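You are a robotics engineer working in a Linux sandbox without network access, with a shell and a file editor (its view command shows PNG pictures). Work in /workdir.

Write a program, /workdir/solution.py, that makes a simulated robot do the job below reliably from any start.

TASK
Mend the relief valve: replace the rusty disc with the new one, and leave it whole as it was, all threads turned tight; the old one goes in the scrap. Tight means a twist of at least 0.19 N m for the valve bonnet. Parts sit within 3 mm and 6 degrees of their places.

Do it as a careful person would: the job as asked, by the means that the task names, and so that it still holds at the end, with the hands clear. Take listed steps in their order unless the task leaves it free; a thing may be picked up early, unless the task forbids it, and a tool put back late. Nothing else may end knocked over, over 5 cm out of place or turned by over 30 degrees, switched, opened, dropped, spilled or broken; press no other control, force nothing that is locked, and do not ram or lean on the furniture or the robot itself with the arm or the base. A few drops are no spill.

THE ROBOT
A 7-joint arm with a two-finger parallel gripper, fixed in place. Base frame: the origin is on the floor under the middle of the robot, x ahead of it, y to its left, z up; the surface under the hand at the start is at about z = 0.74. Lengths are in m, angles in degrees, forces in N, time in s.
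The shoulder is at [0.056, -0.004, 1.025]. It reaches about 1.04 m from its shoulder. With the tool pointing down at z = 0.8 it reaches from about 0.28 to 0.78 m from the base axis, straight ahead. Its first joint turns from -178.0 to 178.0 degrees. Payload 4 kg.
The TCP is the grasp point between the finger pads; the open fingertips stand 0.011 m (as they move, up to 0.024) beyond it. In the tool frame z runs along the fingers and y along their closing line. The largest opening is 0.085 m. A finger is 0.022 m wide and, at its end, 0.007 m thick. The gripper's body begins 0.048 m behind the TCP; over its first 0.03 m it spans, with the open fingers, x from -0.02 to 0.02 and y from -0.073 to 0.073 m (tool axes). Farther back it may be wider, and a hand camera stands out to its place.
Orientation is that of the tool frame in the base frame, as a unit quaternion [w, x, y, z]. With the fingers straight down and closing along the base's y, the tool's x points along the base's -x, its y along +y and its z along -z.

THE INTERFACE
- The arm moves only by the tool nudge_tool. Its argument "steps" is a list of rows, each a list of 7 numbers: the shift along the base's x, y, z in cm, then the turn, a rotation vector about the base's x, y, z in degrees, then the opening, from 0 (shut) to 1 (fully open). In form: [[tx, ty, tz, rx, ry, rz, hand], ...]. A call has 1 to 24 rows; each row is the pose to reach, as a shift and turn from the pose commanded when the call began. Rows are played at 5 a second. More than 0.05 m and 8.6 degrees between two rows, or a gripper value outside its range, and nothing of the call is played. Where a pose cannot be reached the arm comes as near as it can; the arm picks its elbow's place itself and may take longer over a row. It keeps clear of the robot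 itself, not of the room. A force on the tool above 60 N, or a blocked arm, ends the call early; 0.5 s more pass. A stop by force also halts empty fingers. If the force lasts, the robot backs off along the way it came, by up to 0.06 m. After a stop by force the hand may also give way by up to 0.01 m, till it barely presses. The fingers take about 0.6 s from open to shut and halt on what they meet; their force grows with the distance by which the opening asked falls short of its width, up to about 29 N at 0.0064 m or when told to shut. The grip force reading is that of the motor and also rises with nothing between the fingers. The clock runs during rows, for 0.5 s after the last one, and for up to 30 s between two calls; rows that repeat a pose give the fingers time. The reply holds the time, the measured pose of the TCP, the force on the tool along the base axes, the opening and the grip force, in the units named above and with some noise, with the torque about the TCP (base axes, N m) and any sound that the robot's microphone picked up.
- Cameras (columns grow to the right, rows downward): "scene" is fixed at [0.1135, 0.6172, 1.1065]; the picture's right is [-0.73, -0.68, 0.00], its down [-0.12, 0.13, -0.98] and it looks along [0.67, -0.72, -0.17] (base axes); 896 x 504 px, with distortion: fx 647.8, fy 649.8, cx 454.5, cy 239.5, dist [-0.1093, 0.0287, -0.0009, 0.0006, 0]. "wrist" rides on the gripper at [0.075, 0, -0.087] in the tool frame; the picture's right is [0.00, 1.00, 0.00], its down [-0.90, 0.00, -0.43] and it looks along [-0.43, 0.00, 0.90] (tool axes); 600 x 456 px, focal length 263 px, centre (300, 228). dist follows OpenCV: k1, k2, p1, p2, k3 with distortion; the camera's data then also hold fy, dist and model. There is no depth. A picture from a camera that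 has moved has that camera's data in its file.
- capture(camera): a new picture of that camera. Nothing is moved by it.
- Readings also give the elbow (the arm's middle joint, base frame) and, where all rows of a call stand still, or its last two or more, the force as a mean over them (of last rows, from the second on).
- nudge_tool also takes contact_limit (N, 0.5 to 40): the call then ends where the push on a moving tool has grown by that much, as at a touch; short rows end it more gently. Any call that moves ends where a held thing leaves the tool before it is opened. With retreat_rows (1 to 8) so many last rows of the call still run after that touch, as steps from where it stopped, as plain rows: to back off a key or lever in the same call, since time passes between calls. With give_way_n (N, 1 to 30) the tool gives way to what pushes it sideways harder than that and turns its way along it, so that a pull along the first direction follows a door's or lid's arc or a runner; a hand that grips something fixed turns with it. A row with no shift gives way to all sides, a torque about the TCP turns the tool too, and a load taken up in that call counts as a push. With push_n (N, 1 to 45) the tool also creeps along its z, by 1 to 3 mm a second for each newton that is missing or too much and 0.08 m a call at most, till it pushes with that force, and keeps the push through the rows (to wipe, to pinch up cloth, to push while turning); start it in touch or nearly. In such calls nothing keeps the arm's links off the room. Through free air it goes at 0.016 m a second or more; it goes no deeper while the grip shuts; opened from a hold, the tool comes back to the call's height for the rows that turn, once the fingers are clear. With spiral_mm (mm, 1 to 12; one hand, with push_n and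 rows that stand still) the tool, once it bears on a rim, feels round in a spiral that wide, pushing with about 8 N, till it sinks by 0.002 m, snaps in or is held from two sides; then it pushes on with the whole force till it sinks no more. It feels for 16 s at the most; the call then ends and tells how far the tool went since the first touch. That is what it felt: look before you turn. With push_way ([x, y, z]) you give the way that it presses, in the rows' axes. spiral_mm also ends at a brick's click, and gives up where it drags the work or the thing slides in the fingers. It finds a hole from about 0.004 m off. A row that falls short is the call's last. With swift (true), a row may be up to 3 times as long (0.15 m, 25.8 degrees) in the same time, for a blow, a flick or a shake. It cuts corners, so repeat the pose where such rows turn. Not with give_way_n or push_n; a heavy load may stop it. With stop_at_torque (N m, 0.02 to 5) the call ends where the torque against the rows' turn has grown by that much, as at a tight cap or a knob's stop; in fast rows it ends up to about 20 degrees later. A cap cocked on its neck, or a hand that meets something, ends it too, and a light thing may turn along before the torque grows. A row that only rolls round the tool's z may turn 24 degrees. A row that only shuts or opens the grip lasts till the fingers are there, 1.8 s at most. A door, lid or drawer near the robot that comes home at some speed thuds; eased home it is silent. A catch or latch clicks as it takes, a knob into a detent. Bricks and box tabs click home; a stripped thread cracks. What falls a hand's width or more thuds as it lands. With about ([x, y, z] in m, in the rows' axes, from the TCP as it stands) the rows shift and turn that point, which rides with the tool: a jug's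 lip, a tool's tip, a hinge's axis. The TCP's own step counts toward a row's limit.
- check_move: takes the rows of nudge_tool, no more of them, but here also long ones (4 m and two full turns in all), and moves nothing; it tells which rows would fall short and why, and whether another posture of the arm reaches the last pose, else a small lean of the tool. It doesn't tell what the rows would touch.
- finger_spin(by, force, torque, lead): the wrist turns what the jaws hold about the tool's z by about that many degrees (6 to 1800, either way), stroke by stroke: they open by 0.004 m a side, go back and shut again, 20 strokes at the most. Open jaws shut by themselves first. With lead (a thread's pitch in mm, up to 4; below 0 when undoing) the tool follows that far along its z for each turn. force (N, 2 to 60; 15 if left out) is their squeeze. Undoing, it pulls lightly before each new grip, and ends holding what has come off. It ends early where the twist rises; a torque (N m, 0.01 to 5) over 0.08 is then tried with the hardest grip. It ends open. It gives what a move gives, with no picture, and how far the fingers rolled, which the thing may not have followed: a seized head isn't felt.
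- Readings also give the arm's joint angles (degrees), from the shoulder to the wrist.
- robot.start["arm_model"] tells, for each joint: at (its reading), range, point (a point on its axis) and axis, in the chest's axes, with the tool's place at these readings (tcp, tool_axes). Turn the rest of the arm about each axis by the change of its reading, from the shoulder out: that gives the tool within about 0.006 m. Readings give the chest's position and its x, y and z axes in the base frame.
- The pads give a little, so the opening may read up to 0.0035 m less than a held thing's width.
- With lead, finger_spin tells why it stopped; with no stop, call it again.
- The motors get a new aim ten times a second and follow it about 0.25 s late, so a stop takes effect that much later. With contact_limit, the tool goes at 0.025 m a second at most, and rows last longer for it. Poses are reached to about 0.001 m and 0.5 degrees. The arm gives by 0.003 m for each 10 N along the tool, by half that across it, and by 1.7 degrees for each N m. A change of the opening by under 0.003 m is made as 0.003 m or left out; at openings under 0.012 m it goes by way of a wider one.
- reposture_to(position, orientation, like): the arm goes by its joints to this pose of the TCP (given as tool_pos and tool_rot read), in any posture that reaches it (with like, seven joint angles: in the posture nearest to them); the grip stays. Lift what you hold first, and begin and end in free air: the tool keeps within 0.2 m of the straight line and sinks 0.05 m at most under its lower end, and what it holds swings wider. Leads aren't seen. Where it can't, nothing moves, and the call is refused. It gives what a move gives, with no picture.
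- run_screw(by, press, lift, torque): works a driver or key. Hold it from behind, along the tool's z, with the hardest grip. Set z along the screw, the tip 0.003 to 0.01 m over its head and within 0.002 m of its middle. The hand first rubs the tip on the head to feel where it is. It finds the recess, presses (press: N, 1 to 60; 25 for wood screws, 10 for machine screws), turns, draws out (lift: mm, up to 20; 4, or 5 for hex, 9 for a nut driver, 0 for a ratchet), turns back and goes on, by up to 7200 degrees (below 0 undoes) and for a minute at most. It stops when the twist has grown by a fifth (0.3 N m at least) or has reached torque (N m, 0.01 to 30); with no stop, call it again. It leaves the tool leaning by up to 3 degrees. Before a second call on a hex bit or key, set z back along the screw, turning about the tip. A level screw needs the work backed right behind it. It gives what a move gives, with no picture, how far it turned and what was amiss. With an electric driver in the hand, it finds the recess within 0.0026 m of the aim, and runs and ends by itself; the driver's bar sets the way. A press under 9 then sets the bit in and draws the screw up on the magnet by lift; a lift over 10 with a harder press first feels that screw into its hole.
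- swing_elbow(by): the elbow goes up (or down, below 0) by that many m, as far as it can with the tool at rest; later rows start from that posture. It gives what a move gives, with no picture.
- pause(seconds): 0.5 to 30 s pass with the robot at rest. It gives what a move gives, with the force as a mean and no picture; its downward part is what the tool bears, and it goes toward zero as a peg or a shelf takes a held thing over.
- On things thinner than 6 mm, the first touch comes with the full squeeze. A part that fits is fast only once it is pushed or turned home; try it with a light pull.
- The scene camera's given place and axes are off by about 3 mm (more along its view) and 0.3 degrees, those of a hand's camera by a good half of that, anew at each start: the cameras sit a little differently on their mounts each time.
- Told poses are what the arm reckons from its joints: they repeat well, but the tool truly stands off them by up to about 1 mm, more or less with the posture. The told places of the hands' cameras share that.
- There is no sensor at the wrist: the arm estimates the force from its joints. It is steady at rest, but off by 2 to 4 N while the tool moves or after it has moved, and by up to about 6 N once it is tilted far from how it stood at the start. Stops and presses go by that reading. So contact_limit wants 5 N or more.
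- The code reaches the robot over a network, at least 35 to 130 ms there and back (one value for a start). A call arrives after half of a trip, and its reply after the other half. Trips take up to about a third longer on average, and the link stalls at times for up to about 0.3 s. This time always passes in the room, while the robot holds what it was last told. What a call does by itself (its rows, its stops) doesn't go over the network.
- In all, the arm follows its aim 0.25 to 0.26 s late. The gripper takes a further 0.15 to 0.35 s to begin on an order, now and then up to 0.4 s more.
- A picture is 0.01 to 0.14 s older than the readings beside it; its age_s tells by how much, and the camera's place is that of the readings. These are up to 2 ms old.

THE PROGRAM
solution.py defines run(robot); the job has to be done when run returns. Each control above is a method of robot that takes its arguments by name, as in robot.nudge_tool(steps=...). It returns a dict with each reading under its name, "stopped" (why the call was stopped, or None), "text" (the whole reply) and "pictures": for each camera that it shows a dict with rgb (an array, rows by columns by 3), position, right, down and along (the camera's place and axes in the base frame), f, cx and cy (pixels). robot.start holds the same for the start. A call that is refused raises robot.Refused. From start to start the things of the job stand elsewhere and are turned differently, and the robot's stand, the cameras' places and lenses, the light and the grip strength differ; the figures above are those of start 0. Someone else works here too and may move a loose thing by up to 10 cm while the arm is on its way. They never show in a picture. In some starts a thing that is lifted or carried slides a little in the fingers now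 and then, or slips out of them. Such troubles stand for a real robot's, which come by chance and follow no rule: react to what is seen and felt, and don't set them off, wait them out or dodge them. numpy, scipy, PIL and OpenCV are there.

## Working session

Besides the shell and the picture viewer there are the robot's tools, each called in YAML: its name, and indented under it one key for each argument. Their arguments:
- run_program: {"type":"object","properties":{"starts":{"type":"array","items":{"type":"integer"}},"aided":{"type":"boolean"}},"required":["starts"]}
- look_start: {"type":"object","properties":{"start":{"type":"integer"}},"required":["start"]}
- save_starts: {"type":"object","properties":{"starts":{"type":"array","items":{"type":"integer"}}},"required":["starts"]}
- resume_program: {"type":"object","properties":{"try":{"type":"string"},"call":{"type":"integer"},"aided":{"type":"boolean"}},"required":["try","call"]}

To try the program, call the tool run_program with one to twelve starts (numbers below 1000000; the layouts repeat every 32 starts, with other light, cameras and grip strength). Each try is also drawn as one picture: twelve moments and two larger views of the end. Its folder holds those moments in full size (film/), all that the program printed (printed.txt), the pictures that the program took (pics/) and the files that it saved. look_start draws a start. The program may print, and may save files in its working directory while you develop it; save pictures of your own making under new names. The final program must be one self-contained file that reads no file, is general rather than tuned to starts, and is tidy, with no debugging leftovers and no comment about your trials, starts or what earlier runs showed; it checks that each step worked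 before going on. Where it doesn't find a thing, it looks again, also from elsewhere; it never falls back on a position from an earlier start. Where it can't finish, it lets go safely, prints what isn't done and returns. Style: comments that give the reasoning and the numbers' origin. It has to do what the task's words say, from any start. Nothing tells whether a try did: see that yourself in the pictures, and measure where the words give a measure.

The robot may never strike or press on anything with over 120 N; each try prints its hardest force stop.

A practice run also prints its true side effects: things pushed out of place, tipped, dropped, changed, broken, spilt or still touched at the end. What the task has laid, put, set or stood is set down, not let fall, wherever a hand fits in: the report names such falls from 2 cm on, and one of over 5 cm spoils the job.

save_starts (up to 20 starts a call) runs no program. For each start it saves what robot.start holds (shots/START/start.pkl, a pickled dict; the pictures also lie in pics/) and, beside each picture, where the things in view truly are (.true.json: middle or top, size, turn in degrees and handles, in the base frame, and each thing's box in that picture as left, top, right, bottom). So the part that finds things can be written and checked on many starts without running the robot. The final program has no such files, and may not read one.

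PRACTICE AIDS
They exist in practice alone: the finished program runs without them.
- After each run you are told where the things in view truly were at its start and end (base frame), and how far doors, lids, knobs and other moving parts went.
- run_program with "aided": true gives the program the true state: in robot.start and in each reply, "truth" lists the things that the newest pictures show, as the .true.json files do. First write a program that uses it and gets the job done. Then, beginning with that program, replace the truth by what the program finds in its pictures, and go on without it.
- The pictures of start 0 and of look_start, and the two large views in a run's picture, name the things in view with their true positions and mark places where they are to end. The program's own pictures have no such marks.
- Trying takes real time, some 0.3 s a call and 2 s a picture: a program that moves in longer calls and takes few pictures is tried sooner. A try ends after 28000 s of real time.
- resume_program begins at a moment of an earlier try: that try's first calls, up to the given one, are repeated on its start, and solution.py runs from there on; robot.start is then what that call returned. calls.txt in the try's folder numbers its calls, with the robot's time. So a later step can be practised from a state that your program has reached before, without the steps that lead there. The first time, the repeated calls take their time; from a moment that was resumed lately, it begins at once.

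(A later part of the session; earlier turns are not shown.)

```bash
cd /workdir && cat src/c_bench.py
```

```text
# --------------------------------------------------------------------------------------------
# What stands where on the table
# --------------------------------------------------------------------------------------------

class Part:
    """A loose part. All figures are in mm and measured on the parts.

    seat: height of its base over the table when it is in the valve.
    top: for a grip from above, where on the axis it is pinched, how low the fingertips may go,
        and its width there.
    side: where it is pinched when it has fallen (near its centre of mass), and its width there.
    rests: the leans at which it can lie on a table; the second is on its side.
    """

    def __init__(self, name, shape, seat, top, side, rests):
        self.name, self.shape, self.seat, self.rests = name, shape, TABLE + seat * MM, rests
        self.top, self.side = np.multiply(top, MM), np.multiply(side, MM)
        self.pose = None  # where it was last seen or put
        self.found = False  # whether it is believed to be there still
        self.placed = False  # whether it has been set down where it is to end
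        self.ghosts = []  # places where it seemed to be, but could not be gripped

    def middle(self, pose=None):
        pose = pose or self.pose
        return pose.base + self.side[0] * pose.axis

    def resting(self, point, axis, support=TABLE):
        """The pose in which it rests on the support with its middle over the point."""
        base = point - self.side[0] * axis
        return Pose(np.array([base[0], base[1], support - self.shape.lowest(axis)]), axis)

    def support(self, pose=None):
        pose = pose or self.pose
        return pose.base[2] + self.shape.lowest(pose.axis)

    def points(self, pose):
        """Points on its hull."""
        local = [ring(outer, z, 8) for _, outer, low, high in self.shape.tubes
                 for z in np.linspace(low, high, int((high - low) / 0.02) + 2)]
        local.append([[0, 0, 0], [0, 0, self.shape.height]])
        return pose.base + np.vstack(local) @ frame_of(pose.axis).T

    def posts(self, pose=None):
        """Upright cylinders (x, y, radius, top) that cover it."""
        base, axis = pose or self.pose
        return [(*(base + z * axis)[:2], outer, (base + z * axis)[2] + outer * np.hypot(*axis[:2]))
                for _, outer, low, high in self.shape.tubes
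                for z in np.linspace(low, high, int((high - low) / 0.015) + 2)]


CELL = 0.005
# The part of the table's plane that the arm can reach, and a little more.
GROUND = np.stack(np.meshgrid(np.arange(0.15, 1.15, CELL), np.arange(-0.8, 0.8, CELL), [TABLE],
                              indexing="ij"), -1)[:, :, 0]
TRAY_SIZE = np.array([0.16, 0.13])
TRAY_FLOOR, TRAY_RIM = TABLE + 0.004, TABLE + 0.030
CARD_HEIGHT = 0.27


def smooth(view):
    """1 where a view shows bare table: grey, and with no step of 2 % a pixel in brightness."""
    level = np.log(cv2.GaussianBlur(view.hsv[..., 2], (0, 0), 1.3) + 0.05)
    steep = np.hypot(*np.gradient(level)) > 0.02
    return view.colour("table") * ~steep


def marked(view, part):
    """1 where a view has the colour of the part's widest piece and no bare table."""
    colour = view.colour(part.shape.materials[part.shape.widest]) * (1 - smooth(view))
    size = int(view.focal * 0.014 / (view.eye[2] - TABLE)) | 1  # fills holes and plain faces
    return cv2.morphologyEx(colour, cv2.MORPH_CLOSE, np.ones((size, size)))


def votes(views, mask_of, points):
    """For a 2-D array of points: how many views show the mask there, and how many see it."""
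    yes = seen = 0
    for view in views:
        visible = view.sees(points.reshape(-1, 3)).reshape(points.shape[:2])
        yes, seen = yes + visible * view.read(mask_of(view), points), seen + visible
    return yes, seen


def largest(mask):
    labels, count = ndimage.label(mask)
    return labels == 1 + np.argmax(np.bincount(labels.ravel())[1:]) if count else mask


def heights_over(balls, posts):
    """For each ball and post, the ball's middle's distance beside and above the post."""
    beside = np.linalg.norm(balls[:, None, :2] - posts[:, :2], axis=2) - posts[:, 2]
    return beside, balls[:, 2:3] - posts[:, 3]


def clearance(balls, posts):
    """The least gap between balls and posts; what is clear can also be reached from above."""
    beside, above = heights_over(balls, posts)
    gap = np.where((beside > 0) & (above > 0), np.hypot(beside, above), np.maximum(beside, above))
    return float((gap - balls[:, 3:]).min())


class Bench:
    """The valve, the tray, the parts and whatever else is in the way."""

    def __init__(self):
        disc = dict(seat=44, top=(65, 47, 6.9), side=(30, 11), rests=(0, 96.5))
        self.rusty = Part("rusty disc", RUSTY_DISC, **disc)
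        self.new = Part("new disc", NEW_DISC, **disc)
        self.stack = [
            Part("spindle guide", GUIDE, 60, (21.5, 17.5, 20), (11.7, 44.6), (0, 90, 65, 142, 180)),
            Part("lower spring plate", LOWER_PLATE, 88, (5, 1.2, 32), (5.5, 32), (0, 90, 180)),
            Part("spring", SPRING, 97, (20, 6, 28.2), (18.5, 28.2), (0, 90)),
            Part("upper spring plate", UPPER_PLATE, 130, (9.2, 1.5, 32), (9.2, 32), (0, 90, 180))]
        self.bonnet = Part("bonnet", BONNET, 63, (72, 57, 43), (45, 43), (0, 94))
        self.parts = [self.rusty, self.new, *self.stack, self.bonnet]
        self.valve = None  # foot of the valve's axis
        self.tray = None  # middle of its floor, and its yaw
        self.fixed = []  # posts that cover the valve's body and the card

    def find_valve(self, views):
        """The bonnet is looked for over everything as blue as the valve's base plate; the
        valves printed on the card don't agree with its outline from several sides."""
        yes, seen = votes(views, lambda view: view.colour("blue"), GROUND)
        labels, count = ndimage.label(ndimage.binary_closing(yes > 0.4 * seen, iterations=3))
        match, best = Match(BONNET, views), NOTHING
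        for label in range(1, count + 1):
            cells = GROUND[labels == label]
            if len(cells) * CELL ** 2 > 0.002:  # a fifth of the plate
                guess = Pose(cells.mean(0) + (BONNET_TIGHT - TABLE) * UP, UP)
                rough = match.scan(guess, lattice((50, 50, 0), 2), 1.5)
                if rough.pose:
                    best = max(best, match.fit(rough.pose, SLIDING), key=lambda s: s.merit)
        return best.pose.base * [1, 1, 0] + TABLE * UP if best.good else None

    def find_tray(self, views):
        """Lays the tray's rectangle where it covers most red and least else. Hidden parts count
        for nothing, so the hand may cover some of it."""
        yes, seen = votes(views, lambda view: view.colour("red"), GROUND + 0.017 * UP)
        red = ((2 * yes - seen) / np.maximum(seen, 1)).astype(np.float32)
        offsets = np.stack(np.meshgrid(*[np.arange(-22, 23) * CELL] * 2, indexing="ij"), -1)
        best = (0.3 * TRAY_SIZE.prod() / CELL ** 2, None)
        for yaw in range(0, 180, 5):
            sides = np.stack([toward(yaw)[:2], toward(yaw + 90)[:2]], 1)
            inside = (np.abs(offsets @ sides) < TRAY_SIZE / 2).all(-1).astype(np.float32)
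            cover = cv2.filter2D(red, -1, inside, borderType=cv2.BORDER_CONSTANT)
            if cover.max() > best[0]:
                middle = GROUND[np.unravel_index(cover.argmax(), cover.shape)]
                best = (cover.max(), (middle + (TRAY_FLOOR - TABLE) * UP, yaw))
        return best[1]

    def map_table(self, views):
        """Notes where the table is bare, and where the valve's outlet and the card stand."""
        yes, seen = votes(views, smooth, GROUND)
        bare = largest(ndimage.binary_opening(yes > 0.45 * np.maximum(seen, 1), iterations=2))
        self.room = ndimage.distance_transform_edt(np.pad(bare, 1))[1:-1, 1:-1] * CELL
        self.fixed = [(*self.valve[:2], 0.031, TABLE + BODY.height)]
        # The outlet is where brass is seen 45 mm from the axis, 35 mm above the table.
        around = self.valve + ring(0.045, 0.035, 72)
        yes, seen = votes(views, lambda view: view.colour("brass"), around[None])
        share = ndimage.uniform_filter1d(yes[0] / np.maximum(seen[0], 1), 7, mode="wrap")
        self.fixed.append((*(0.2 * self.valve + 0.8 * around[share.argmax()])[:2], 0.021,
                           TABLE + 0.056))
        yes, _ = votes(views, lambda view: view.colour("paper"), GROUND)
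        card = largest(ndimage.binary_opening((yes > 0.5) & ~bare, iterations=2))
        if card.sum() * CELL ** 2 > 0.003:
            hull = cv2.convexHull(np.argwhere(card)[:, ::-1].astype(np.int32))
            card = (cv2.fillConvexPoly(np.zeros(card.shape, np.uint8), hull, 1) > 0) & ~bare
            # It leans away from the valve at about 60 degrees; take it as steeper still.
            away = np.linalg.norm(GROUND - self.valve, axis=2)
            top = TABLE + np.minimum(0.04 + 2.5 * (away - away[card].min()), CARD_HEIGHT)
            self.fixed += [(*GROUND[i, j, :2], 0.014, top[i, j])
                           for i, j in np.argwhere(card) if i % 4 == 0 and j % 4 == 0]
        self.table = ndimage.binary_fill_holes(ndimage.binary_closing(bare, iterations=8)) & ~card

    def close_valve(self):
        """Notes that the old parts are in the valve, under the screwed-down bonnet."""
        for part in [self.rusty, *self.stack, self.bonnet]:
            part.pose, part.found = self.seat_of(part), True
        self.bonnet.pose = Pose(self.valve + (BONNET_TIGHT - TABLE) * UP, UP)

    def move_valve(self, point):
        """Corrects the place of the valve's axis, and of what sits on it."""
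        shift = (point - self.valve) * [1, 1, 0]
        for part in self.others(self.bonnet):
            if self.in_valve(part):
                part.pose = Pose(part.pose.base + shift, UP)
        self.valve = self.valve + shift

    def seat_of(self, part):
        return Pose(self.valve + (part.seat - TABLE) * UP, UP)

    def off_axis(self, point):
        return length((point - self.valve)[:2])

    def in_valve(self, part):
        return self.off_axis(part.pose.base) < 0.012 and lean_of(part.pose.axis) < 45

    def parked(self, part):
        """Whether it stands on the table, far enough from the valve not to hinder the hand."""
        return (lean_of(part.pose.axis) < 3 and abs(part.support() - TABLE) < 1.5 * MM
                and self.off_axis(part.pose.base) > 0.09)

    def in_tray(self, point, margin=0.0):
        middle, yaw = self.tray
        inside = np.abs((point - middle) @ np.stack([toward(yaw), toward(yaw + 90)], 1))
        return (inside < TRAY_SIZE / 2 - margin).all(-1)

    def others(self, part):
        return [p for p in self.parts if p is not part and p.found]

    def match(self, part, views):
        hiding = [(p.shape, p.pose) for p in self.others(part)] + [(BODY, Pose(self.valve, UP))]
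        return Match(part.shape, views, hiding)

    def posts(self, part=None):
        """Everything but the part, as upright cylinders (x, y, radius, top)."""
        middle, yaw = self.tray
        edge = np.linspace(-0.5, 0.5, 12)
        rim = [(a, b) for s in (-0.5, 0.5) for t in edge for a, b in ((s, t), (t, s))] * TRAY_SIZE
        rim = middle + rim @ np.stack([toward(yaw), toward(yaw + 90)])
        return np.array(self.fixed + [(x, y, 0.005, TRAY_RIM) for x, y, _ in rim]
                        + [post for other in self.others(part) for post in other.posts()])

    def spots(self, part, here):
        """Bare places for a part that is now here, those with the shortest ways there and back
        to the valve first. Beyond 0.62 m the hand has to tilt, and what rolls gets out of reach.

        The hand is 0.146 wide at its knuckles and has the camera 0.1 to one side, so tall
        things need 0.13 between them and others; low ones only need room for the fingers.
        Tighter places follow after all the roomy ones.
        """
        points, room = GROUND[::2, ::2].reshape(-1, 3), self.room[::2, ::2].ravel()
        away = np.linalg.norm(points - self.valve, axis=1)
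        ease = np.minimum.reduce([room / 0.05, away / 0.14,
                                  np.linalg.norm(points - self.tray[0], axis=1) / 0.16])
        for other in self.others(part):
            need = 0.13 if max(part.shape.height, other.shape.height) > 0.05 else 0.08
            ease = np.minimum(ease, np.linalg.norm((points - other.middle())[:, :2], axis=1) / need)
        cost = (away + 1.5 * np.linalg.norm((points - here)[:, :2], axis=1)
                + 2 * np.maximum(np.linalg.norm((points - SHOULDER)[:, :2], axis=1) - 0.62, 0)
                + 6 * np.maximum(1 - ease, 0))
        usable = (ease > 0.7) & (away < 0.5)
        return points[usable][np.argsort(cost[usable])]

    def avoid(self, point):
        """Notes that something unknown lies at a place."""
        self.room = np.minimum(self.room, np.linalg.norm((GROUND - point)[..., :2], axis=2) - 0.03)

    def review(self, fallen, views):
        """What falls may knock other parts over, so those that aren't seen any more are lost."""
        for part in filter(self.parked, self.others(fallen)):
            seen = self.match(part, views).scan(part.pose, lattice((3, 3, 0), 1))
            part.found = seen.good or seen.count < 60

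    def candidates(self, part, views):
        """Yields sightings of a part that are worth a close look, the likeliest first."""
        match = self.match(part, views)

        def best_of(sightings, count):
            sightings = sorted(sightings, key=lambda s: -s.merit)
            return islice((s for s in sightings if self.possible(part, s)), count)

        if part.pose:
            # From afar a small part's outline is faint, so whatever of its colour has turned
            # up on the bare table is looked at, beginning near its last place.
            labels, count = ndimage.label(self.fresh(part, views))
            blobs = sorted((labels == k + 1 for k in range(count)),
                           key=lambda blob: length(GROUND[blob].mean(0) - part.middle()))
            for blob in blobs[:4]:
                area = ndimage.binary_dilation(blob, iterations=3)
                rough = [s for lean in part.rests for s in self.sweep(part, views, lean, area)]
                yield from best_of(rough, 1)
            yield from (s for s in best_of([self.on_stem(part, match)], 1) if s.good)
        # It usually stands, so the slow search through all the ways it can lie comes last.
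        for leans, least in ((part.rests[:1], 0.33), (part.rests[1:], 0.25)):
            rough = [s for lean in leans for s in self.sweep(part, views, lean, self.table)]
            found = [self.refine(match, s.pose) for s in best_of(rough, 6)]
            yield from best_of([s for s in found if s.edges > least and s.colour > 0.45], 2)

    def fresh(self, part, views):
        """Where the table was bare, and now has something on it that no other part explains."""
        hulls = [other.points(other.pose) for other in self.others(part)]
        hulls += [self.valve + np.vstack([ring(0.06, z, 12) for z in (0, BODY.height)])]
        middle, yaw = self.tray
        hulls += [middle + np.array([x * toward(yaw) + y * toward(yaw + 90) + z * UP for x, y, z in
                                     product(*np.outer(TRAY_SIZE, [-0.5, 0.5]), (0, 0.026))])]
        yes = seen = 0
        for view in views:
            known = np.zeros(view.size[::-1], np.float32)
            for hull in hulls:
                corners = np.clip(view.pixels(hull), -1000, 1000).astype(np.int32)
                cv2.fillConvexPoly(known, cv2.convexHull(corners), 1.0)
            free = 1 - cv2.dilate(known, np.ones((11, 11)))
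            yes = yes + votes([view], lambda _: free * marked(view, part), GROUND + 0.01 * UP)[0]
            seen = seen + votes([view], lambda _: free, GROUND + 0.01 * UP)[0]
        fresh = (yes > 0.7 * np.maximum(seen, 1)) & (self.room > 2 * CELL)
        return ndimage.binary_opening(fresh, np.ones((2, 2)))

    def sweep(self, part, views, lean, area):
        """Rough sightings at one lean, wherever in the area the views show the part's colour."""
        shape = part.shape
        height = shape.tubes[shape.widest, 2:].mean()
        lift = height * np.cos(np.radians(lean)) - shape.lowest(toward(0, lean))
        yes, seen = votes(views, lambda view: marked(view, part), GROUND + lift * UP)
        seeds = ndimage.binary_opening(yes > 0.7 * np.maximum(seen, 1), np.ones((2, 2)))
        seeds = GROUND[ndimage.binary_dilation(seeds) & area] + lift * UP
        # An outline hardly changes over 40 mm, so one per tile is shifted over all its seeds.
        tiles, match = np.floor(seeds[:, :2] / 0.04), Match(shape, views)
        quarters = np.array([[-1, -1, 0], [-1, 1, 0], [1, -1, 0], [1, 1, 0]]) * CELL / 4
        for tile in np.unique(tiles, axis=0):
            places = seeds[(tiles == tile).all(1)]
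            middle = places.mean(0)
            shifts = (places[:, None] - middle + quarters).reshape(-1, 3)
            yield max((match.scan(Pose(middle - height * axis, axis), shifts, 1.2)
                       for axis in self.ways(part, lean)), key=lambda s: s.merit)

    @staticmethod
    def ways(part, lean):
        """Directions for the axis at that lean, so close that no end moves by over 10 mm."""
        arm = max(part.shape.height - part.side[0], part.shape.radius)
        count = int(2 * np.pi * arm / 0.01) if 0 < lean < 180 else 1
        return [toward(360 * k / count, lean) for k in range(count)]

    @staticmethod
    def refine(match, pose):
        """Frees a resting pose: the part may lie on the base plate or lean against something."""
        near = match.scan(pose._replace(base=pose.base + 5 * MM * UP), lattice((7, 7, 6), 1.5))
        return match.fit(match.fit(near.pose, FREE).pose, FREE)

    def on_stem(self, part, match):
        """The best sighting of the part on the valve: seated, caught higher up, or askew."""
        seat = self.seat_of(part).base
        rough = [match.scan(Pose(seat + rise * UP, UP), lattice((2, 2, 2), 1))
                 for rise in np.arange(0, 0.09, 0.005)]
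        rough += [match.scan(Pose(seat + 4 * MM * UP, toward(azimuth, lean)),
                             lattice((6, 6, 4), 2), 1.2)
                  for lean in (8, 16, 24, 32) for azimuth in range(0, 360, 480 // lean)]
        rough = sorted(rough, key=lambda s: -s.merit)[:3]
        return max((match.fit(match.fit(s.pose, FREE).pose, FREE) for s in rough),
                   key=lambda s: s.merit)

    def possible(self, part, sighting):
        """Rules out sightings of something that is known to be there."""
        if sighting.pose is None:
            return False
        middle = part.middle(sighting.pose)
        taken = [p.middle() for p in self.others(part) if not self.in_valve(p)] + part.ghosts
        in_body = self.off_axis(middle) < 0.025 and middle[2] < TABLE + 0.045
        return not in_body and all(length(middle - place) > 0.012 for place in taken)

    def identify(self, part, views, guess):
        """How a part lies, from close views of the place where it was sighted."""
        match = self.match(part, views)
        rough = [match.scan(part.resting(part.middle(guess), axis, TABLE + 4 * MM),
                            lattice((14, 14, 4), 2), 1.5)
                 for lean in part.rests for axis in self.ways(part, lean)]
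        rough = sorted((s for s in rough if s.pose), key=lambda s: -s.merit)
        found = [self.refine(match, pose) for pose in [guess] + [s.pose for s in rough[:6]]]
        if self.off_axis(guess.base) < 0.03:
            found.append(self.on_stem(part, match))
        best = max((s for s in found if self.possible(part, s)), key=lambda s: s.merit,
                   default=NOTHING)
        if not best.good:
            return None
        pose = best.pose
        # The ring on the spare part's pad is as big as a spring plate, but dull all over.
        dull, seen = votes(views, lambda view: view.colour("dull"), part.shape.surface(pose)[0][None])
        if dull.sum() > 0.92 * seen.sum():
            return None
        # The spring's ends are alike, and it is easier to stand up with its top towards the robot.
        if part.shape is SPRING and pose.axis @ toward(heading_of(pose.base) + 180, 10) < 0:
            pose = Pose(pose.base + SPRING.height * pose.axis, -pose.axis)
        # Two views give a lean to some degrees and a height to about 1 mm. What comes that close
        # to a known way of resting is taken to rest so, which is more exact.
        lean = min(part.rests, key=lambda rest: abs(rest - lean_of(pose.axis)))
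        if abs(lean - lean_of(pose.axis)) > 6:
            return pose
        support = part.support(pose)
        support = min((TABLE, part.seat), key=lambda level: abs(level - support))
        if abs(support - part.support(pose)) > 2 * MM:
            support = part.support(pose)
        pose = part.resting(part.middle(pose), toward(azimuth_of(pose.axis), lean), support)
        return match.fit(pose, SLIDING).pose or pose
```

```bash
cd /workdir && sed -n 1,400p src/d_job.py
```

```text
# --------------------------------------------------------------------------------------------
# The job
# --------------------------------------------------------------------------------------------

class Grip(namedtuple("Grip", "yaw tilt pinch height width spare")):
    """The point at that height on the part's axis comes to lie at pinch in the tool frame.
    width is the part's there, and the fingers come open by spare more."""

    def hand(self, pose):
        hand = Hand(pose.base + self.height * pose.axis, self.yaw, self.tilt)
        return hand.shifted(-hand.axes @ self.pinch)

    def reaches(self, points):
        """Whether the arm can hold the part upright at each of the points with this grip."""
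        return all(self._replace(yaw=heading_of(point)).hand(Pose(point, UP)).reachable()
                   for point in points)


SPARES = (0.022, 0.012)  # the wider opening forgives more, the narrower one needs less room
TURNS = (0, 45, -45, 90, -90, 135, -135)  # ways to face, counted from the most usual one
TWIST = 0.3  # N m; the task's 0.19 and a margin, and less than the fingers slip at

# A part in the hand: its pose in the tool frame and the grip that it was taken with.
Hold = namedtuple("Hold", "part pose grip")


def pinch_point(width, limits):
    """The point farthest inside the pads that keeps their corners off what is below.

    limits are pairs of a tilt of the hand and the room below the pinched point at that tilt.
    Gives the point in the tool frame and its distance from the pads' edges, or None.
    """
    aside = np.arange(-8.5, 8.6, 0.5) * MM
    depth = np.full(len(aside), 18 * MM)  # the middle of the pads
    for tilt, room in limits:
        sin, cos = np.sin(np.radians(tilt)), np.cos(np.radians(tilt))
        depth = np.minimum(depth, (room - PAD * abs(sin) - aside * sin) / cos)
    inside = np.minimum(PAD - np.abs(aside), depth)
    best = np.argmax(inside - 0.3 * np.abs(aside))
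    if inside[best] < 2.2 * MM:
        best = np.argmax(inside)
    if inside[best] < 2.2 * MM:
        return None
    return np.array([aside[best], 0, fingertip(width) - depth[best]]), inside[best]


class Job:
    def __init__(self, robot):
        self.arm, self.bench = Arm(robot), Bench()
        self.white = self.mount = None  # the table's colour and the camera's seat
        self.hold = None
        self.doubt = 0.0  # how much lower than believed the held part may hang
        self.misses = []  # place and yaw of the grips in which the fingers met something else
        self.tight = False

    # ---- looking ----

    def look(self):
        return View(*self.arm.shoot(), self.white, self.mount)

    def survey(self):
        """Looks the table over from above the card's height and finds valve, tray and disc."""
        arm, bench, shots = self.arm, self.bench, []
        arm.go(arm.aim.raised(max(1.12 - arm.tcp[2], 0)))
        for x, sides in ((0.53, (-0.15, 0.25)), (0.45, (0.45, -0.4)), (0.6, (-0.05, 0.12))):
            # Tilted by 30 degrees the camera sees the far half of the table, by 5 the near one.
            for y, tilt in zip(np.repeat(sides, 2), (5, 30, 30, 5)):
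                hand = Hand(np.array([x, y, 1.12]), 0.5 * heading_of(np.array([x, y, 0])), tilt)
                if shots:
                    arm.go(hand)
                else:
                    arm.reposture(hand)
                shots.append(arm.shoot())
            self.white = table_colour([shot[0]["rgb"] for shot in shots])
            views = [View(*shot, self.white, NOMINAL_MOUNT) for shot in shots]
            self.mount = calibrate(views)
            bench.valve, bench.tray = bench.find_valve(views), bench.find_tray(views)
            if bench.valve is not None and bench.tray is not None:
                break
        else:
            raise GiveUp("the valve or the scrap tray was not found")
        bench.map_table(views)
        bench.close_valve()
        self.search(bench.new, views)

    def look_at(self, point, distance, aside):
        """Two views of a point from that far along the fingers, from its left and right."""
        views, posts = [], self.bench.posts()
        for side in (aside, -aside):
            for tilt in range(0 if distance < 0.2 else 15, 60, 5):
                hand = Hand(point, heading_of(point), tilt)
                hand = hand.shifted(hand.axes @ [0, side, -distance])
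                hand = hand.raised(max(self.lift_needed(hand, posts, 0), 0))
                if hand.reachable():
                    self.travel(hand)
                    views.append(self.look())
                    break
        return views

    def search(self, part, views=None):
        """Finds a part and how it lies: first around its last place, then all over the table."""
        bench = self.bench
        part.placed = False
        self.rise_clear()
        self.arm.open(FULL_OPENING)  # the fingers hide least so
        last = bench.valve if part.pose is None else part.middle() * [1, 1, 0] + TABLE * UP
        places = [(last, 0.27), (last, 0.17)] + [(np.array([x, y, TABLE]), 0.27) for x, y in (
            (0.55, 0.05), (0.75, 0.3), (0.45, 0.45), (0.45, -0.35), (0.75, -0.2), (0.8, 0.05))]
        # Twice round, since it may still have been rolling, or a ghost was the real thing.
        for _ in range(2):
            for place, distance in places:
                views = views or self.look_at(place, distance, 0.07)
                for sighting in bench.candidates(part, views):
                    close = self.look_at(part.middle(sighting.pose), 0.11, 0.05)
                    pose = bench.identify(part, close, sighting.pose)
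                    if pose:
                        part.pose, part.found = pose, True
                        return bench.review(part, views)
                    part.ghosts.append(part.middle(sighting.pose))
                views = None
            part.ghosts = []
        raise GiveUp(f"the {part.name} was not found")

    def sight(self, part, reach):
        """Corrects the part's place on its support from one view; it may be off by reach mm."""
        match = self.bench.match(part, [self.look()])
        sighting = match.fit(match.scan(part.pose, lattice((reach, reach, 0), 0.6)).pose, SLIDING)
        if not sighting.good:
            part.found = False
            raise Upset(f"the {part.name} is not where it was")
        part.pose = sighting.pose

    def sits_at(self, part, height):
        """Whether a picture shows the part on the valve's axis, at most 2.4 mm above a height.
        A picture is good to about 1 mm for this, and what has caught sits 4.5 mm high or more."""
        bench = self.bench
        match = bench.match(part, [self.look()])
        rough = match.scan(Pose(bench.valve + (height - TABLE) * UP, UP), lattice((0, 0, 7), 0.5))
        seen = match.fit(rough.pose, RISING)
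        return (seen.good and seen.pose.base[2] < height + 2.4 * MM
                and bench.off_axis(seen.pose.base) < 2 * MM)

    # ---- moving about ----

    def held_pose(self, hand=None):
        tcp, axes = (hand.tcp, hand.axes) if hand else (self.arm.tcp, self.arm.tool)
        return Pose(tcp + axes @ self.hold.pose.base, axes @ self.hold.pose.axis)

    def lift_needed(self, hand, posts, floor):
        """How much higher the hand has to be to pass 20 mm beside or 10 mm above the posts,
        and floor above the table, with what it holds."""
        balls = hand.balls(self.arm.width)
        if self.hold:
            points = self.hold.part.points(self.held_pose(hand)) - self.doubt * UP
            balls = np.vstack([balls, np.column_stack([points, np.zeros(len(points))])])
        beside, above = heights_over(balls, posts)
        short = np.where(beside < balls[:, 3:] + 0.02, balls[:, 3:] + 0.01 - above, -1.0)
        return max(short.max(), (TABLE + floor + balls[:, 3] - balls[:, 2]).max())

    def route(self, goal):
        """The poses in which the hand passes over everything on its way to above the goal.

        The empty hand stays above the tallest loose part, wherever that may have been moved.
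        A part is carried low, so that it wouldn't fall far, but with 25 mm more over loose
        things in case it slides down in the fingers.
        """
        start = self.arm.aim
        posts = self.bench.posts(self.hold and self.hold.part)
        posts[np.linalg.norm(posts[:, :2] - self.bench.valve[:2], axis=1) > 0.01, 3] += 0.025
        way = length((goal.tcp - start.tcp)[:2])
        turn = np.hypot(goal.yaw - start.yaw, goal.tilt - start.tilt)
        step = 0.015 if self.hold else 0.03
        count = int(max(way / step, turn / 6)) + 1
        path = [start.between(goal, k / count) for k in range(count + 1)]
        floor = 0.045 if self.hold else 0.135
        need = np.array([hand.tcp[2] + self.lift_needed(hand, posts, floor) for hand in path])
        need[[0, -1]] = np.maximum(need[[0, -1]], [start.tcp[2], goal.tcp[2]])
        # One hump without dips, and with slopes that one row can climb.
        need = np.minimum(np.maximum.accumulate(need), np.maximum.accumulate(need[::-1])[::-1])
        apart = np.abs(np.subtract.outer(np.arange(count + 1), np.arange(count + 1)))
        need = (need - step * apart).max(1)
        return [hand.raised(z - hand.tcp[2]) for hand, z in zip(path, need)]

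    def travel(self, goal):
        """Goes up, along the route and down, with a halt at each corner so that none is cut."""
        arm, path, step = self.arm, self.route(goal), 0.015 if self.hold else 0.03
        if path[0].tcp[2] > arm.aim.tcp[2] + MM:
            arm.go(path[0], step)
        arm.follow(path[1:])
        if path[-1].tcp[2] > goal.tcp[2] + MM:
            arm.go(goal, step)

    def rise_clear(self):
        self.arm.go(self.route(self.arm.aim)[0])

    def can_visit(self, hand):
        """Whether the arm can get to a pose and from there up to the height it travels at."""
        path = self.route(hand.raised(0.04))
        return self.arm.can(path[::len(path) // 20 + 1]
                            + [path[-1], hand, hand.raised(max(0.92 - hand.tcp[2], 0.04))])

    def unwind(self):
        """Gets the arm out of an awkward posture, well above everything."""
        tcp = np.array([*self.arm.tcp[:2], max(self.arm.tcp[2], 1.0)])
        hands = [Hand(tcp, heading_of(tcp), tilt) for tilt in range(15, 76, 10)]
        self.arm.reposture(next((hand for hand in hands if hand.reachable()), hands[-1]))

    # ---- choosing grips ----
    # Grips are offered with a bonus. It is counted in m, like the room around the hand.

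    def top_grips(self, part, ends):
        """Grips from above, for a part that stands or is in the valve. The less tilt the better,
        as long as the arm also reaches the poses in ends with it."""
        (height, floor, width), (base, axis) = part.top, part.pose
        yaws = heading_of(base) + np.arange(-120, 121, 15)
        if lean_of(axis) > 3:
            yaws = [near_heading(azimuth_of(axis) + turn, base) for turn in (0, 180)]
        elif self.bench.in_valve(part):
            yaws = [heading_of(base)]
        for tilt in range(0, 45, 5):
            pinch = pinch_point(width, [(tilt, height - floor)])
            for yaw, spare in product(yaws if pinch else [], SPARES):
                grip = Grip(yaw, tilt, pinch[0], height, width, spare)
                yield 0.008 * grip.reaches(ends) - tilt * 0.1 * MM, grip

    @staticmethod
    def side_grips(part, pose, lean):
        """Grips with which a fallen part can be turned to a lean.

        The fingers close across the part's axis, so tilting the hand turns it. The hand can't
        lie flat on the table, so a quarter turn is shared between picking and putting.
        """
        (height, width), now = part.side, lean_of(pose.axis)
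        after = part.resting(pose.base, toward(0, lean))
        rooms = [part.middle(p)[2] - part.support(p) - 1.2 * MM for p in (pose, after)]
        ways = [(azimuth_of(pose.axis), 1), (azimuth_of(pose.axis) + 180, -1)]
        if now > 177:
            ways = product(range(0, 360, 30), (1, -1))
        own = np.array(part.posts(pose))
        for (yaw, sign), tilt in product(ways, range(-60, 61, 3)):
            end = tilt + sign * (now - lean)
            pinch = abs(end) < 65 and pinch_point(width, zip((tilt, end), rooms))
            for spare in SPARES if pinch else []:
                grip = Grip(near_heading(yaw, pose.base), tilt, pinch[0], height, width, spare)
                put = grip._replace(tilt=end).hand(after)
                if (put.headroom(width + spare)[1] > TABLE + 3 * MM
                        and clearance(grip.hand(pose).balls(width)[12:], own) > 0):
                    yield 0.5 * min(pinch[1], 0.006) - abs(tilt + end) * 0.02 * MM, grip

    @staticmethod
    def end_grips(part):
        """A short part that has rolled up against something can still be taken by its ends."""
        (base, axis), width = part.pose, part.shape.height
        if width < 0.05 and abs(lean_of(axis) - 90) < 5:
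            room = base[2] - part.support() - 1.2 * MM
            for turn, tilt in product((90, -90), range(-30, 46, 15)):
                pinch = pinch_point(width, [(tilt, room), (0, room)])
                yaw = near_heading(azimuth_of(axis) + turn, base)
                yield -abs(tilt) * 0.04 * MM, Grip(yaw, tilt, pinch[0], width / 2, width, 0.016)

    @staticmethod
    def better_leans(part, pose):
        """The leans worth turning a part to, best first: upright, then on its side."""
        return [lean for lean in part.rests[:2] if lean == 0 or lean < lean_of(pose.axis) - 20]

    def turning_grips(self, part, pose):
        """Grips that bring a fallen part nearer to upright."""
        for lean in self.better_leans(part, pose):
            for bonus, grip in self.side_grips(part, pose, lean):
                yield bonus + (0.010 if lean == 0 else 0.007), grip

    def misses_at(self, point):
        return [yaw for place, yaw in self.misses if length(place - point) < 0.01]

    def ranked(self, part, pose, offers):
        """(score, gap around the hand, grip) for the offered grips within reach, best first."""
        posts, ranked = self.bench.posts(part), []
        missed = self.misses_at(part.middle(pose))
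        for bonus, grip in offers:
            hand, opening = grip.hand(pose), grip.width + grip.spare
            if not (hand.reachable() and hand.raised(max(0.91 - hand.tcp[2], 0.02)).reachable()):
                continue
            gap = 0.025 if self.bench.in_valve(part) else min(
                clearance(hand.balls(opening), posts),
                hand.headroom(opening)[1] - part.support(pose))
            # The first 8 mm of room count most, and a bonus is of no use without any.
            score = (min(gap, 0.008) + 0.2 * min(gap, 0.025) + 0.2 * grip.spare
                     + (bonus if gap > 3 * MM else min(bonus, 0))
                     - abs(grip.yaw - heading_of(hand.tcp)) * 0.02 * MM
                     - 0.012 * sum(abs(wrap(2 * (grip.yaw - yaw))) < 70 for yaw in missed))
            ranked.append((score, gap, grip))
        return sorted(ranked, key=lambda entry: -entry[0])

    def choose(self, part, offers):
        """The best of the offered grips that the arm can carry out from where it is."""
        self.arm.raise_elbow()
        refused = []
        ranked = self.ranked(part, part.pose, offers)
        # Where fingers have missed twice, or there is no room for them, the part is shifted.
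        if not self.bench.in_valve(part):
            misses = len(self.misses_at(part.middle()))
            ranked = [entry for entry in ranked if entry[1] > -4 * MM and misses % 3 < 2]
        for _, _, grip in ranked:
            if all(abs(grip.yaw - g.yaw) > 20 or abs(grip.tilt - g.tilt) > 4 for g in refused):
                if self.can_visit(grip.hand(part.pose)):
                    return grip
                refused.append(grip)
        if self.bench.in_valve(part):
            raise OutOfReach(f"the {part.name} is out of reach")
        self.rake(part)
        raise Upset(f"the {part.name} can't be gripped where it lies")

    def rake(self, part):
        """Shifts a part with the shut fingers, towards the robot if they can get behind it.
        A long one is caught by its thin end, which swings it into line with the arm."""
        arm, bench, (base, axis) = self.arm, self.bench, part.pose
        long = part.shape.height > 0.05
        point = base + (part.shape.height - 0.012) * axis if long else part.middle()
        others, own = bench.posts(part), np.array(part.posts())
        self.note_miss(part, heading_of(point))
        for turn, behind, tilt in product(TURNS, np.arange(0.02, 0.09, 0.01), range(0, 60, 5)):
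            way = toward(heading_of(point) + 180 + turn)
            hand = Hand(np.zeros(3), heading_of(point), tilt)
            corner = hand.axes @ [-PAD * (tilt > 0), 0, fingertip(0)]
            start = point - behind * way
            start[2] = part.support() + 2 * MM
            hand = hand.shifted(start - corner)
            stroke = (behind + 0.05) * way
            if (hand.reachable() and clearance(hand.balls(0), own) > 2 * MM
                    and all(clearance(hand.shifted(share * stroke).balls(0), others) > 2 * MM
                            for share in (0, 0.5, 1)) and self.can_visit(hand)):
                arm.open(0)
                self.travel(hand.raised(0.07))
                if not arm.feel(-0.07 * UP, 0.005):
                    arm.go(arm.aim.raised(MM))
                arm.feel(stroke, 0.005)
                arm.go(arm.aim.shifted(-0.005 * way))
                return
        raise OutOfReach(f"the {part.name} is out of reach")

    # ---- picking and putting ----

    def note_miss(self, part, yaw):
        """What can neither be gripped nor shifted may well be something else."""
        self.misses.append((part.middle(), yaw))
        if len(self.misses_at(part.middle())) % 3 == 0:
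            part.ghosts.append(part.middle())
        part.found = False

    def approach(self, part, grip):
        """Brings the open fingers around a part, looking on the way and when they are there."""
        arm = self.arm
        opening = grip.width + grip.spare
        arm.open(opening)
        hand = grip.hand(part.pose)
        top = part.points(part.pose)[:, 2].max()
        rise = max(top + 0.015 - hand.headroom(opening)[0], 0.035)
        self.travel(hand.raised(rise))
        self.sight(part, 12)
        arm.go(grip.hand(part.pose).raised(rise))
        # Stopping 3 mm early keeps the fingertips off the table until the last look is done.
        # If they land on something low, like the base plate, a shallower grip may still do.
        landed = not arm.feel(-(rise - 3 * MM) * UP, 0.005)
        if landed:
            arm.go(arm.aim.raised(MM))
            pinched = part.pose.base + grip.height * part.pose.axis
            if (pinched - arm.tcp) @ arm.tool[:, 2] > fingertip(grip.width) - 2 * MM:
                self.note_miss(part, grip.yaw)
                raise Upset("the fingers met something on their way down")
        self.sight(part, 8)
        shift = grip.hand(part.pose).tcp - arm.aim.tcp
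        if abs(shift @ arm.tool[:, 1]) > grip.spare / 2:
            raise Upset(f"the {part.name} is no longer between the fingers")
        arm.feel(shift * [1, 1, not landed], 0.0015)

    def pick(self, part, grip):
        """Takes a part and notes how it sits in the hand while it still rests on its support."""
        arm = self.arm
        self.approach(part, grip)
        part.placed = False
        if not arm.grip(grip.width):
            self.note_miss(part, grip.yaw)
            raise Upset(f"the fingers did not close on the {part.name}")
        # The pads centre the part and square it up.
        (base, axis), across = part.pose, arm.tool[:, 1]
        pinched = base + grip.height * axis
        pinched = pinched - ((pinched - arm.tcp) @ across) * across
        if abs(axis @ across) < 0.7:
            axis = unit(axis - (axis @ across) * across)
        part.pose = Pose(pinched - grip.height * axis, axis)
        self.sight(part, 3)
        base, axis = part.pose
        self.hold = Hold(part, Pose((base - arm.tcp) @ arm.tool, axis @ arm.tool), grip)
        self.doubt, part.ghosts = 0.0, []
        arm.go(arm.aim.raised(0.01), 0.003)

    def check_hold(self):
        """Looks at the part in the hand. False if it has slid; the hold is then brought up to
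```

```bash
cd /workdir && sed -n 400,769p src/d_job.py
```

```text
        """Looks at the part in the hand. False if it has slid; the hold is then brought up to
        date."""
        arm, (part, _, grip) = self.arm, self.hold
        view = self.look()
        if not arm.gripping:
            raise Upset(f"the {part.name} has left the hand")
        match, expected = self.bench.match(part, [view]), self.held_pose()
        same = match.fit(expected, SLIDING)
        if same.good and length(same.pose.base - expected.base) < 1.2 * MM:
            self.doubt = 0.0
            return True
        # The pads leave it free to slide between them and to swing about the closing line.
        pinch, rough = arm.tcp + arm.tool @ grip.pinch, []
        shifts = lattice((8, 0, 6), 1) @ arm.tool.T
        for swing, slide in product(range(-60, 61, 3), np.arange(0, 0.06, 0.012)):
            turn = Rotation.from_rotvec(swing * arm.tool[:, 1], degrees=True)
            base = pinch + turn.apply(expected.base - pinch - slide * UP)
            rough.append(match.scan(Pose(base, turn.apply(expected.axis)), shifts, 1.2))
        best = max((match.fit(s.pose, (3, 0.3, 3, 0.1, 4, 0.1), arm.tool)
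                    for s in sorted(rough, key=lambda s: -s.merit)[:5]), key=lambda s: s.merit)
        if best.good:
            pose = Pose((best.pose.base - arm.tcp) @ arm.tool, best.pose.axis @ arm.tool)
            self.hold = self.hold._replace(pose=pose)
        # What can't be made out may have slid to its very end.
        self.doubt = 0.0 if best.good else part.shape.height / 2
        return False

    def hand_for(self, point, lean=0.0, turn=0.0, support=TABLE):
        """The pose of the hand that rests the held part at a lean, with its middle over point.
        turn is the hand's yaw from pointing away from the robot."""
        part, (base, axis), _ = self.hold
        # The tilt that stands it up; no tilt does that to a part that is held by its ends.
        upright = np.degrees(np.arctan2(axis[0], -axis[2])) if abs(axis[1]) < 0.7 else 90.0
        tilt = min((wrap(upright - lean), wrap(upright + lean)), key=abs)
        hand = Hand(np.zeros(3), heading_of(point) + turn, tilt)
        rest = part.resting(point, hand.axes @ axis, support)
        return hand.shifted(rest.base - hand.axes @ base)

    def lift_clear(self):
        """Draws the held part straight up until it is clear of all that is below it."""
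        arm, posts = self.arm, self.bench.posts(self.hold.part)
        for _ in range(3):
            arm.go(arm.aim.raised(max(self.lift_needed(arm.aim, posts, 0.03), 0)), 0.012)
            if self.check_hold():
                return

    def let_go(self):
        part, _, grip = self.hold
        part.pose, self.hold = self.held_pose(), None
        self.arm.open(grip.width + grip.spare)
        return part

    def set_down(self, hand, support):
        """Lowers the held part from above the pose hand until it bears, lets go, and looks
        whether it stays as it was put."""
        arm = self.arm
        early = not arm.feel((hand.tcp[2] + 5 * MM - arm.tcp[2]) * UP, 0.005)
        if early and arm.tcp[2] > hand.tcp[2] + 8 * MM and self.check_hold():
            self.bench.avoid(self.hold.part.middle(self.held_pose()))
            raise Upset("something is in the way")
        if not early and arm.feel(-0.03 * UP, 0.0015):
            raise Upset("the part met nothing where it should bear")
        part = self.let_go()
        part.pose = part.resting(part.middle(), part.pose.axis, support)
        if lean_of(part.pose.axis) < 10:
            part.pose = part.resting(part.middle(), UP, support)
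            self.sight(part, 6)
        else:
            part.found = False  # it may roll or tip, so it gets a proper look
        return part

    def plan_set_aside(self):
        """Where and how to put the held part down: upright if the grip allows, else so that
        the next grip can turn it further."""
        part, _, grip = self.hold
        now = self.held_pose()
        as_it_is = min(part.rests, key=lambda rest: abs(rest - lean_of(now.axis)))
        posts, spots = self.bench.posts(part), self.bench.spots(part, part.middle(now))
        opening = grip.width + grip.spare

        def suits(hand, lean):
            if not (hand.reachable() and hand.raised(max(0.92 - hand.tcp[2], 0.05)).reachable()
                    and clearance(hand.balls(opening), posts) > 0.015):
                return False
            pose = self.held_pose(hand)
            onward = self.ranked(part, pose, self.turning_grips(part, pose) if lean else [])
            return (not lean or any(gap > 0.006 and abs(g.yaw - heading_of(pose.base)) < 100
                                    for _, gap, g in onward)) and self.can_visit(hand)

        for lean in self.better_leans(part, now) + [as_it_is]:
            corner, rest = self.hand_for(now.base, lean).headroom(grip.width)
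            if lean == as_it_is or (corner > TABLE - MM and rest > TABLE + MM):
                for spot, turn in product(spots[::7 if lean else 1], TURNS):
                    if suits(self.hand_for(spot, lean, turn), lean):
                        return self.hand_for(spot, lean, turn)
        raise GiveUp(f"there is no place to put the {part.name} down")

    def set_aside(self):
        """Puts the held part on a free spot of the table."""
        for _ in range(3):
            self.lift_clear()
            hand = self.plan_set_aside()
            self.travel(hand.raised(0.04 + self.doubt))
            if self.check_hold() or self.doubt:
                break
        self.set_down(hand, TABLE)

    def scrap(self):
        """Stands the held part in the middle of the tray, which may have been moved."""
        bench = self.bench
        self.lift_clear()
        # The first look is from high enough to pass over the rim, wherever that is now.
        for rise in (0.07, 0.04):
            for _ in range(4):
                hand = self.hand_for(bench.tray[0], support=TRAY_FLOOR)
                if not hand.raised(rise + self.doubt).reachable():
                    raise Upset("the tray can't be reached with this grip")
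                self.travel(hand.raised(rise + self.doubt))
                aimed_at, bench.tray = bench.tray[0], self.refind_tray()
                if bench.in_tray(aimed_at, 0.045):
                    break
        if not self.check_hold():
            raise Upset("the rusty disc has slid in the fingers")
        part = self.set_down(hand, TRAY_FLOOR)
        part.placed = bool(bench.in_tray(part.middle(), 0.02))

    def refind_tray(self):
        bench = self.bench
        tray = (bench.find_tray([self.look()])
                or bench.find_tray(self.look_at(bench.tray[0], 0.27, 0.07)))
        if not tray:
            raise GiveUp("the scrap tray is gone")
        return tray

    def insert(self):
        """Lowers the held part onto its seat in the valve."""
        arm, bench, part = self.arm, self.bench, self.hold.part
        seat = bench.seat_of(part).base

        def still_in_place():
            if not self.check_hold():
                raise Upset(f"the {part.name} has slid in the fingers")

        if not bench.in_valve(part):
            seated = self.hand_for(seat, support=part.seat)
            above = seated.raised(self.lift_needed(seated, bench.posts(part), 0))
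            # A part that hangs lower than it did would strike the valve, so there is a look
            # just beside it, and the last stretch is felt along.
            side = (part.shape.radius + 0.04) * unit((arm.tcp - above.tcp) * [1, 1, 0])
            self.travel(above.shifted(side))
            still_in_place()
            if not arm.feel(-side, 0.005):
                arm.go(above.shifted(side), 0.01)
                raise Upset(f"the {part.name} touched the valve from the side")
        still_in_place()
        # Where it catches on an edge, try around: first by a little more than a plate's play.
        for offset in [np.zeros(3), *ring(0.7 * MM, 0, 4), *ring(1.5 * MM, 0, 8)]:
            arm.centre(self.hold.pose.base, seat + offset)
            arm.feel((seat[2] - 3 * MM - self.held_pose().base[2]) * UP, 0.0015)
            if self.held_pose().base[2] < seat[2] + 2.4 * MM:
                break
            if not offset.any():
                still_in_place()
            arm.go(arm.aim.raised(3 * MM))
        else:
            # The part below may have been knocked askew, so that one is looked at again.
            for below in [p for p in bench.others(part) if bench.in_valve(p)][-1:]:
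                below.found = False
            raise Upset(f"the {part.name} does not go in")
        self.let_go()
        part.pose = bench.seat_of(part)
        part.found = part.placed = self.sits_at(part, part.seat)

    def transfer(self, part, goal):
        """Takes a part one step towards the "table", the "tray" or the "valve"."""
        bench = self.bench
        upright = lean_of(part.pose.axis) < 3
        if not (upright or bench.in_valve(part)):
            offers = [*self.turning_grips(part, part.pose), *self.end_grips(part),
                      *self.side_grips(part, part.pose, lean_of(part.pose.axis))]
            self.pick(part, self.choose(part, offers))
            return self.set_aside()
        # A disc has to be held above the valve's neck, and the others above the disc's stem.
        ends = [bench.valve + (0.11 if part in (bench.rusty, bench.new) else 0.17) * UP]
        ends += [bench.tray[0] + 0.07 * UP] if goal == "tray" else []
        grip = self.choose(part, self.top_grips(part, ends))
        self.pick(part, grip)
        if goal == "table" or not (upright and grip.reaches(ends)):
            self.set_aside()
        elif goal == "tray":
            self.scrap()
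        else:
            self.insert()

    def next_transfer(self):
        """The part to move next and where to, going by how things are now. None at the end."""
        bench = self.bench
        order = [bench.new, *bench.stack, bench.bonnet]
        on_valve = [part for part in bench.parts if bench.in_valve(part)]
        for part in bench.parts:
            if not (part.placed or part in on_valve or bench.parked(part)):
                return part, "table"
        if on_valve != order[:len(on_valve)] or not all(p.placed for p in on_valve[:-1]):
            return on_valve[-1], "tray" if on_valve[-1] is bench.rusty else "table"
        if not bench.rusty.placed:
            return bench.rusty, "tray"
        return next(((part, "valve") for part in order if not part.placed), None)

    def swap_discs(self):
        """Takes the valve apart and builds it up again, which is twelve transfers at best."""
        for _ in range(60):
            self.catch_up()
            transfer = self.next_transfer()
            if transfer is None:
                return
            self.transfer(*transfer)
        raise GiveUp("the parts don't stay where they are put")

    # ---- the thread ----

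    def straddle_bonnet(self):
        """Puts the open hand upright around the bonnet on the valve."""
        bonnet = self.bench.bonnet
        grip = self.choose(bonnet, self.top_grips(bonnet, [bonnet.pose.base + 0.07 * UP]))
        self.approach(bonnet, grip)
        self.arm.go(grip._replace(tilt=0).hand(bonnet.pose), 0.01)
        return grip

    def release_bonnet(self, grip):
        self.arm.open(grip.width + grip.spare)
        self.arm.roll(grip.yaw - self.arm.aim.yaw)
        self.arm.raise_elbow()

    def stroke(self, grip, by, **options):
        """Turns the bonnet with a new grip, following its thread. Gives the angle turned."""
        arm = self.arm
        arm.open(grip.width + 0.016)
        arm.roll(grip.yaw - by / 2 - arm.aim.yaw)
        arm.centre(np.zeros(3), self.bench.valve)
        if not arm.grip(grip.width):
            raise Upset("the fingers did not close on the bonnet")
        start = arm.aim.yaw
        arm.roll(by, PITCH * by / 360, **options)
        return arm.aim.yaw - start

    def unscrew(self):
        """Turns the bonnet off its thread and leaves it sitting loose."""
        bench = self.bench
        grip = self.straddle_bonnet()
        # This close look, in the posture that the arm works in, gives the valve's axis best.
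        bench.move_valve(bench.bonnet.pose.base)
        # Four strokes make the thread's three turns and 20 degrees more.
        for k in range(10):
            self.stroke(grip, 275 if k < 4 else 120)
            if k >= 3 and self.comes_up():
                bench.bonnet.pose, bench.bonnet.placed = bench.seat_of(bench.bonnet), False
                return self.release_bonnet(grip)
        raise GiveUp("the bonnet does not come off")

    def comes_up(self):
        """A light pull of about 15 N: a free bonnet follows the hand, and one that is still in
        its thread lets it rise by less than 1 mm."""
        arm = self.arm
        start, height = arm.aim, arm.tcp[2]
        try:
            arm.go(start.raised(7 * MM), 0.002)
        except Upset:  # it has slid out of the fingers, so it was free
            return True
        free = arm.tcp[2] - height > 3 * MM
        arm.go(start, 0.002)
        return free

    def screw_on(self):
        """Turns the bonnet down its thread, and notes whether it came tight."""
        arm, bench = self.arm, self.bench
        grip = self.straddle_bonnet()
        # Quick strokes up to 80 degrees before the thread's end. The torque reading wanders by
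        # 0.2 N m, so it takes three strokes in a row without headway to mean anything.
        turned, stalls = 0.0, 0
        while turned < 970 and stalls < 3:
            step = -self.stroke(grip, -min(275, 1000 - turned), stop_at_torque=TWIST)
            turned, stalls = turned + step, stalls + 1 if step < 30 else 0
        # The rest is done by feel, and has to be felt twice. Should weak fingers slip before
        # they reach the twist, a lower one that still is over the task's is asked for.
        felt = 0
        for twist in [TWIST] * 5 + [0.24] * 3:
            felt = felt + 1 if arm.spin(180, twist, PITCH) else 0
            if felt == 2:
                break
        self.release_bonnet(grip)
        # A crossed thread is hard to turn too, but leaves the bonnet high.
        self.tight = felt == 2 and self.sits_at(bench.bonnet, BONNET_TIGHT)

    # ---- the whole ----

    def catch_up(self):
        """Empties the hand and finds all the parts that are lost."""
        if self.hold:
            self.set_aside()
        while lost := [part for part in self.bench.parts if not part.found]:
            self.search(lost[0])

    def recover(self, upset):
        """After an upset: keeps what is still held, else frees the hand and lets things settle."""
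        arm = self.arm
        if self.hold and not arm.gripping:
            self.hold.part.pose, self.hold.part.found, self.hold = self.held_pose(), False, None
        if not self.hold:
            arm.open(arm.width + 0.012)
            arm.wait(2.0)
        if isinstance(upset, OutOfReach):
            self.unwind()

    def persist(self, step, tries):
        """Does a step, and after an upset goes on with it from how things are then."""
        for _ in range(tries):
            try:
                if self.bench.valve is not None and self.bench.bonnet.pose:
                    self.catch_up()
                return step()
            except (Upset, self.arm.robot.Refused) as upset:
                reason = upset
                with suppress(Upset):
                    self.recover(upset)
        raise GiveUp(reason)

    def mend(self):
        self.persist(self.survey, 3)
        # If the bonnet runs wrong, it is undone and set on afresh.
        for _ in range(3):
            self.persist(self.unscrew, 3)
            self.persist(self.swap_discs, 40)
            self.persist(self.screw_on, 3)
            if self.tight:
                return
        raise GiveUp("the bonnet did not come tight")

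    def undone(self):
        bench = self.bench
        todo = [f"fit the {part.name}" for part in bench.parts[1:] if not part.placed]
        return (["scrap the rusty disc"] * (not bench.rusty.placed) + todo
                + ["tighten the bonnet"] * (not self.tight))

    def withdraw(self):
        """Sets down whatever is held and takes the hand up, clear of everything."""
        arm = self.arm
        try:
            if self.hold and arm.gripping:
                self.set_aside()
        except (Upset, GiveUp):
            if self.hold and arm.gripping:
                arm.feel(-0.25 * UP, 0.003)
        if arm.gripping:
            arm.open(arm.width + 0.016)
        above = arm.aim.raised(max(0.97 - arm.tcp[2], 0))
        hands = [above._replace(tilt=tilt) for tilt in (above.tilt, 10, 25, 40)]
        arm.go(next((hand for hand in hands if arm.can([hand])), above), 0.02)


def run(robot):
    job = Job(robot)
    try:
        job.mend()
        print("The valve has its new disc and is tight; the rusty disc is in the scrap.")
    except (GiveUp, Upset, robot.Refused) as reason:
        print(f"Stopped: {reason}. Not done: {'; '.join(job.undone())}.")
    try:
        job.withdraw()
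    except (Upset, robot.Refused) as reason:
        print(f"The hand could not be taken clear: {reason}.")
```

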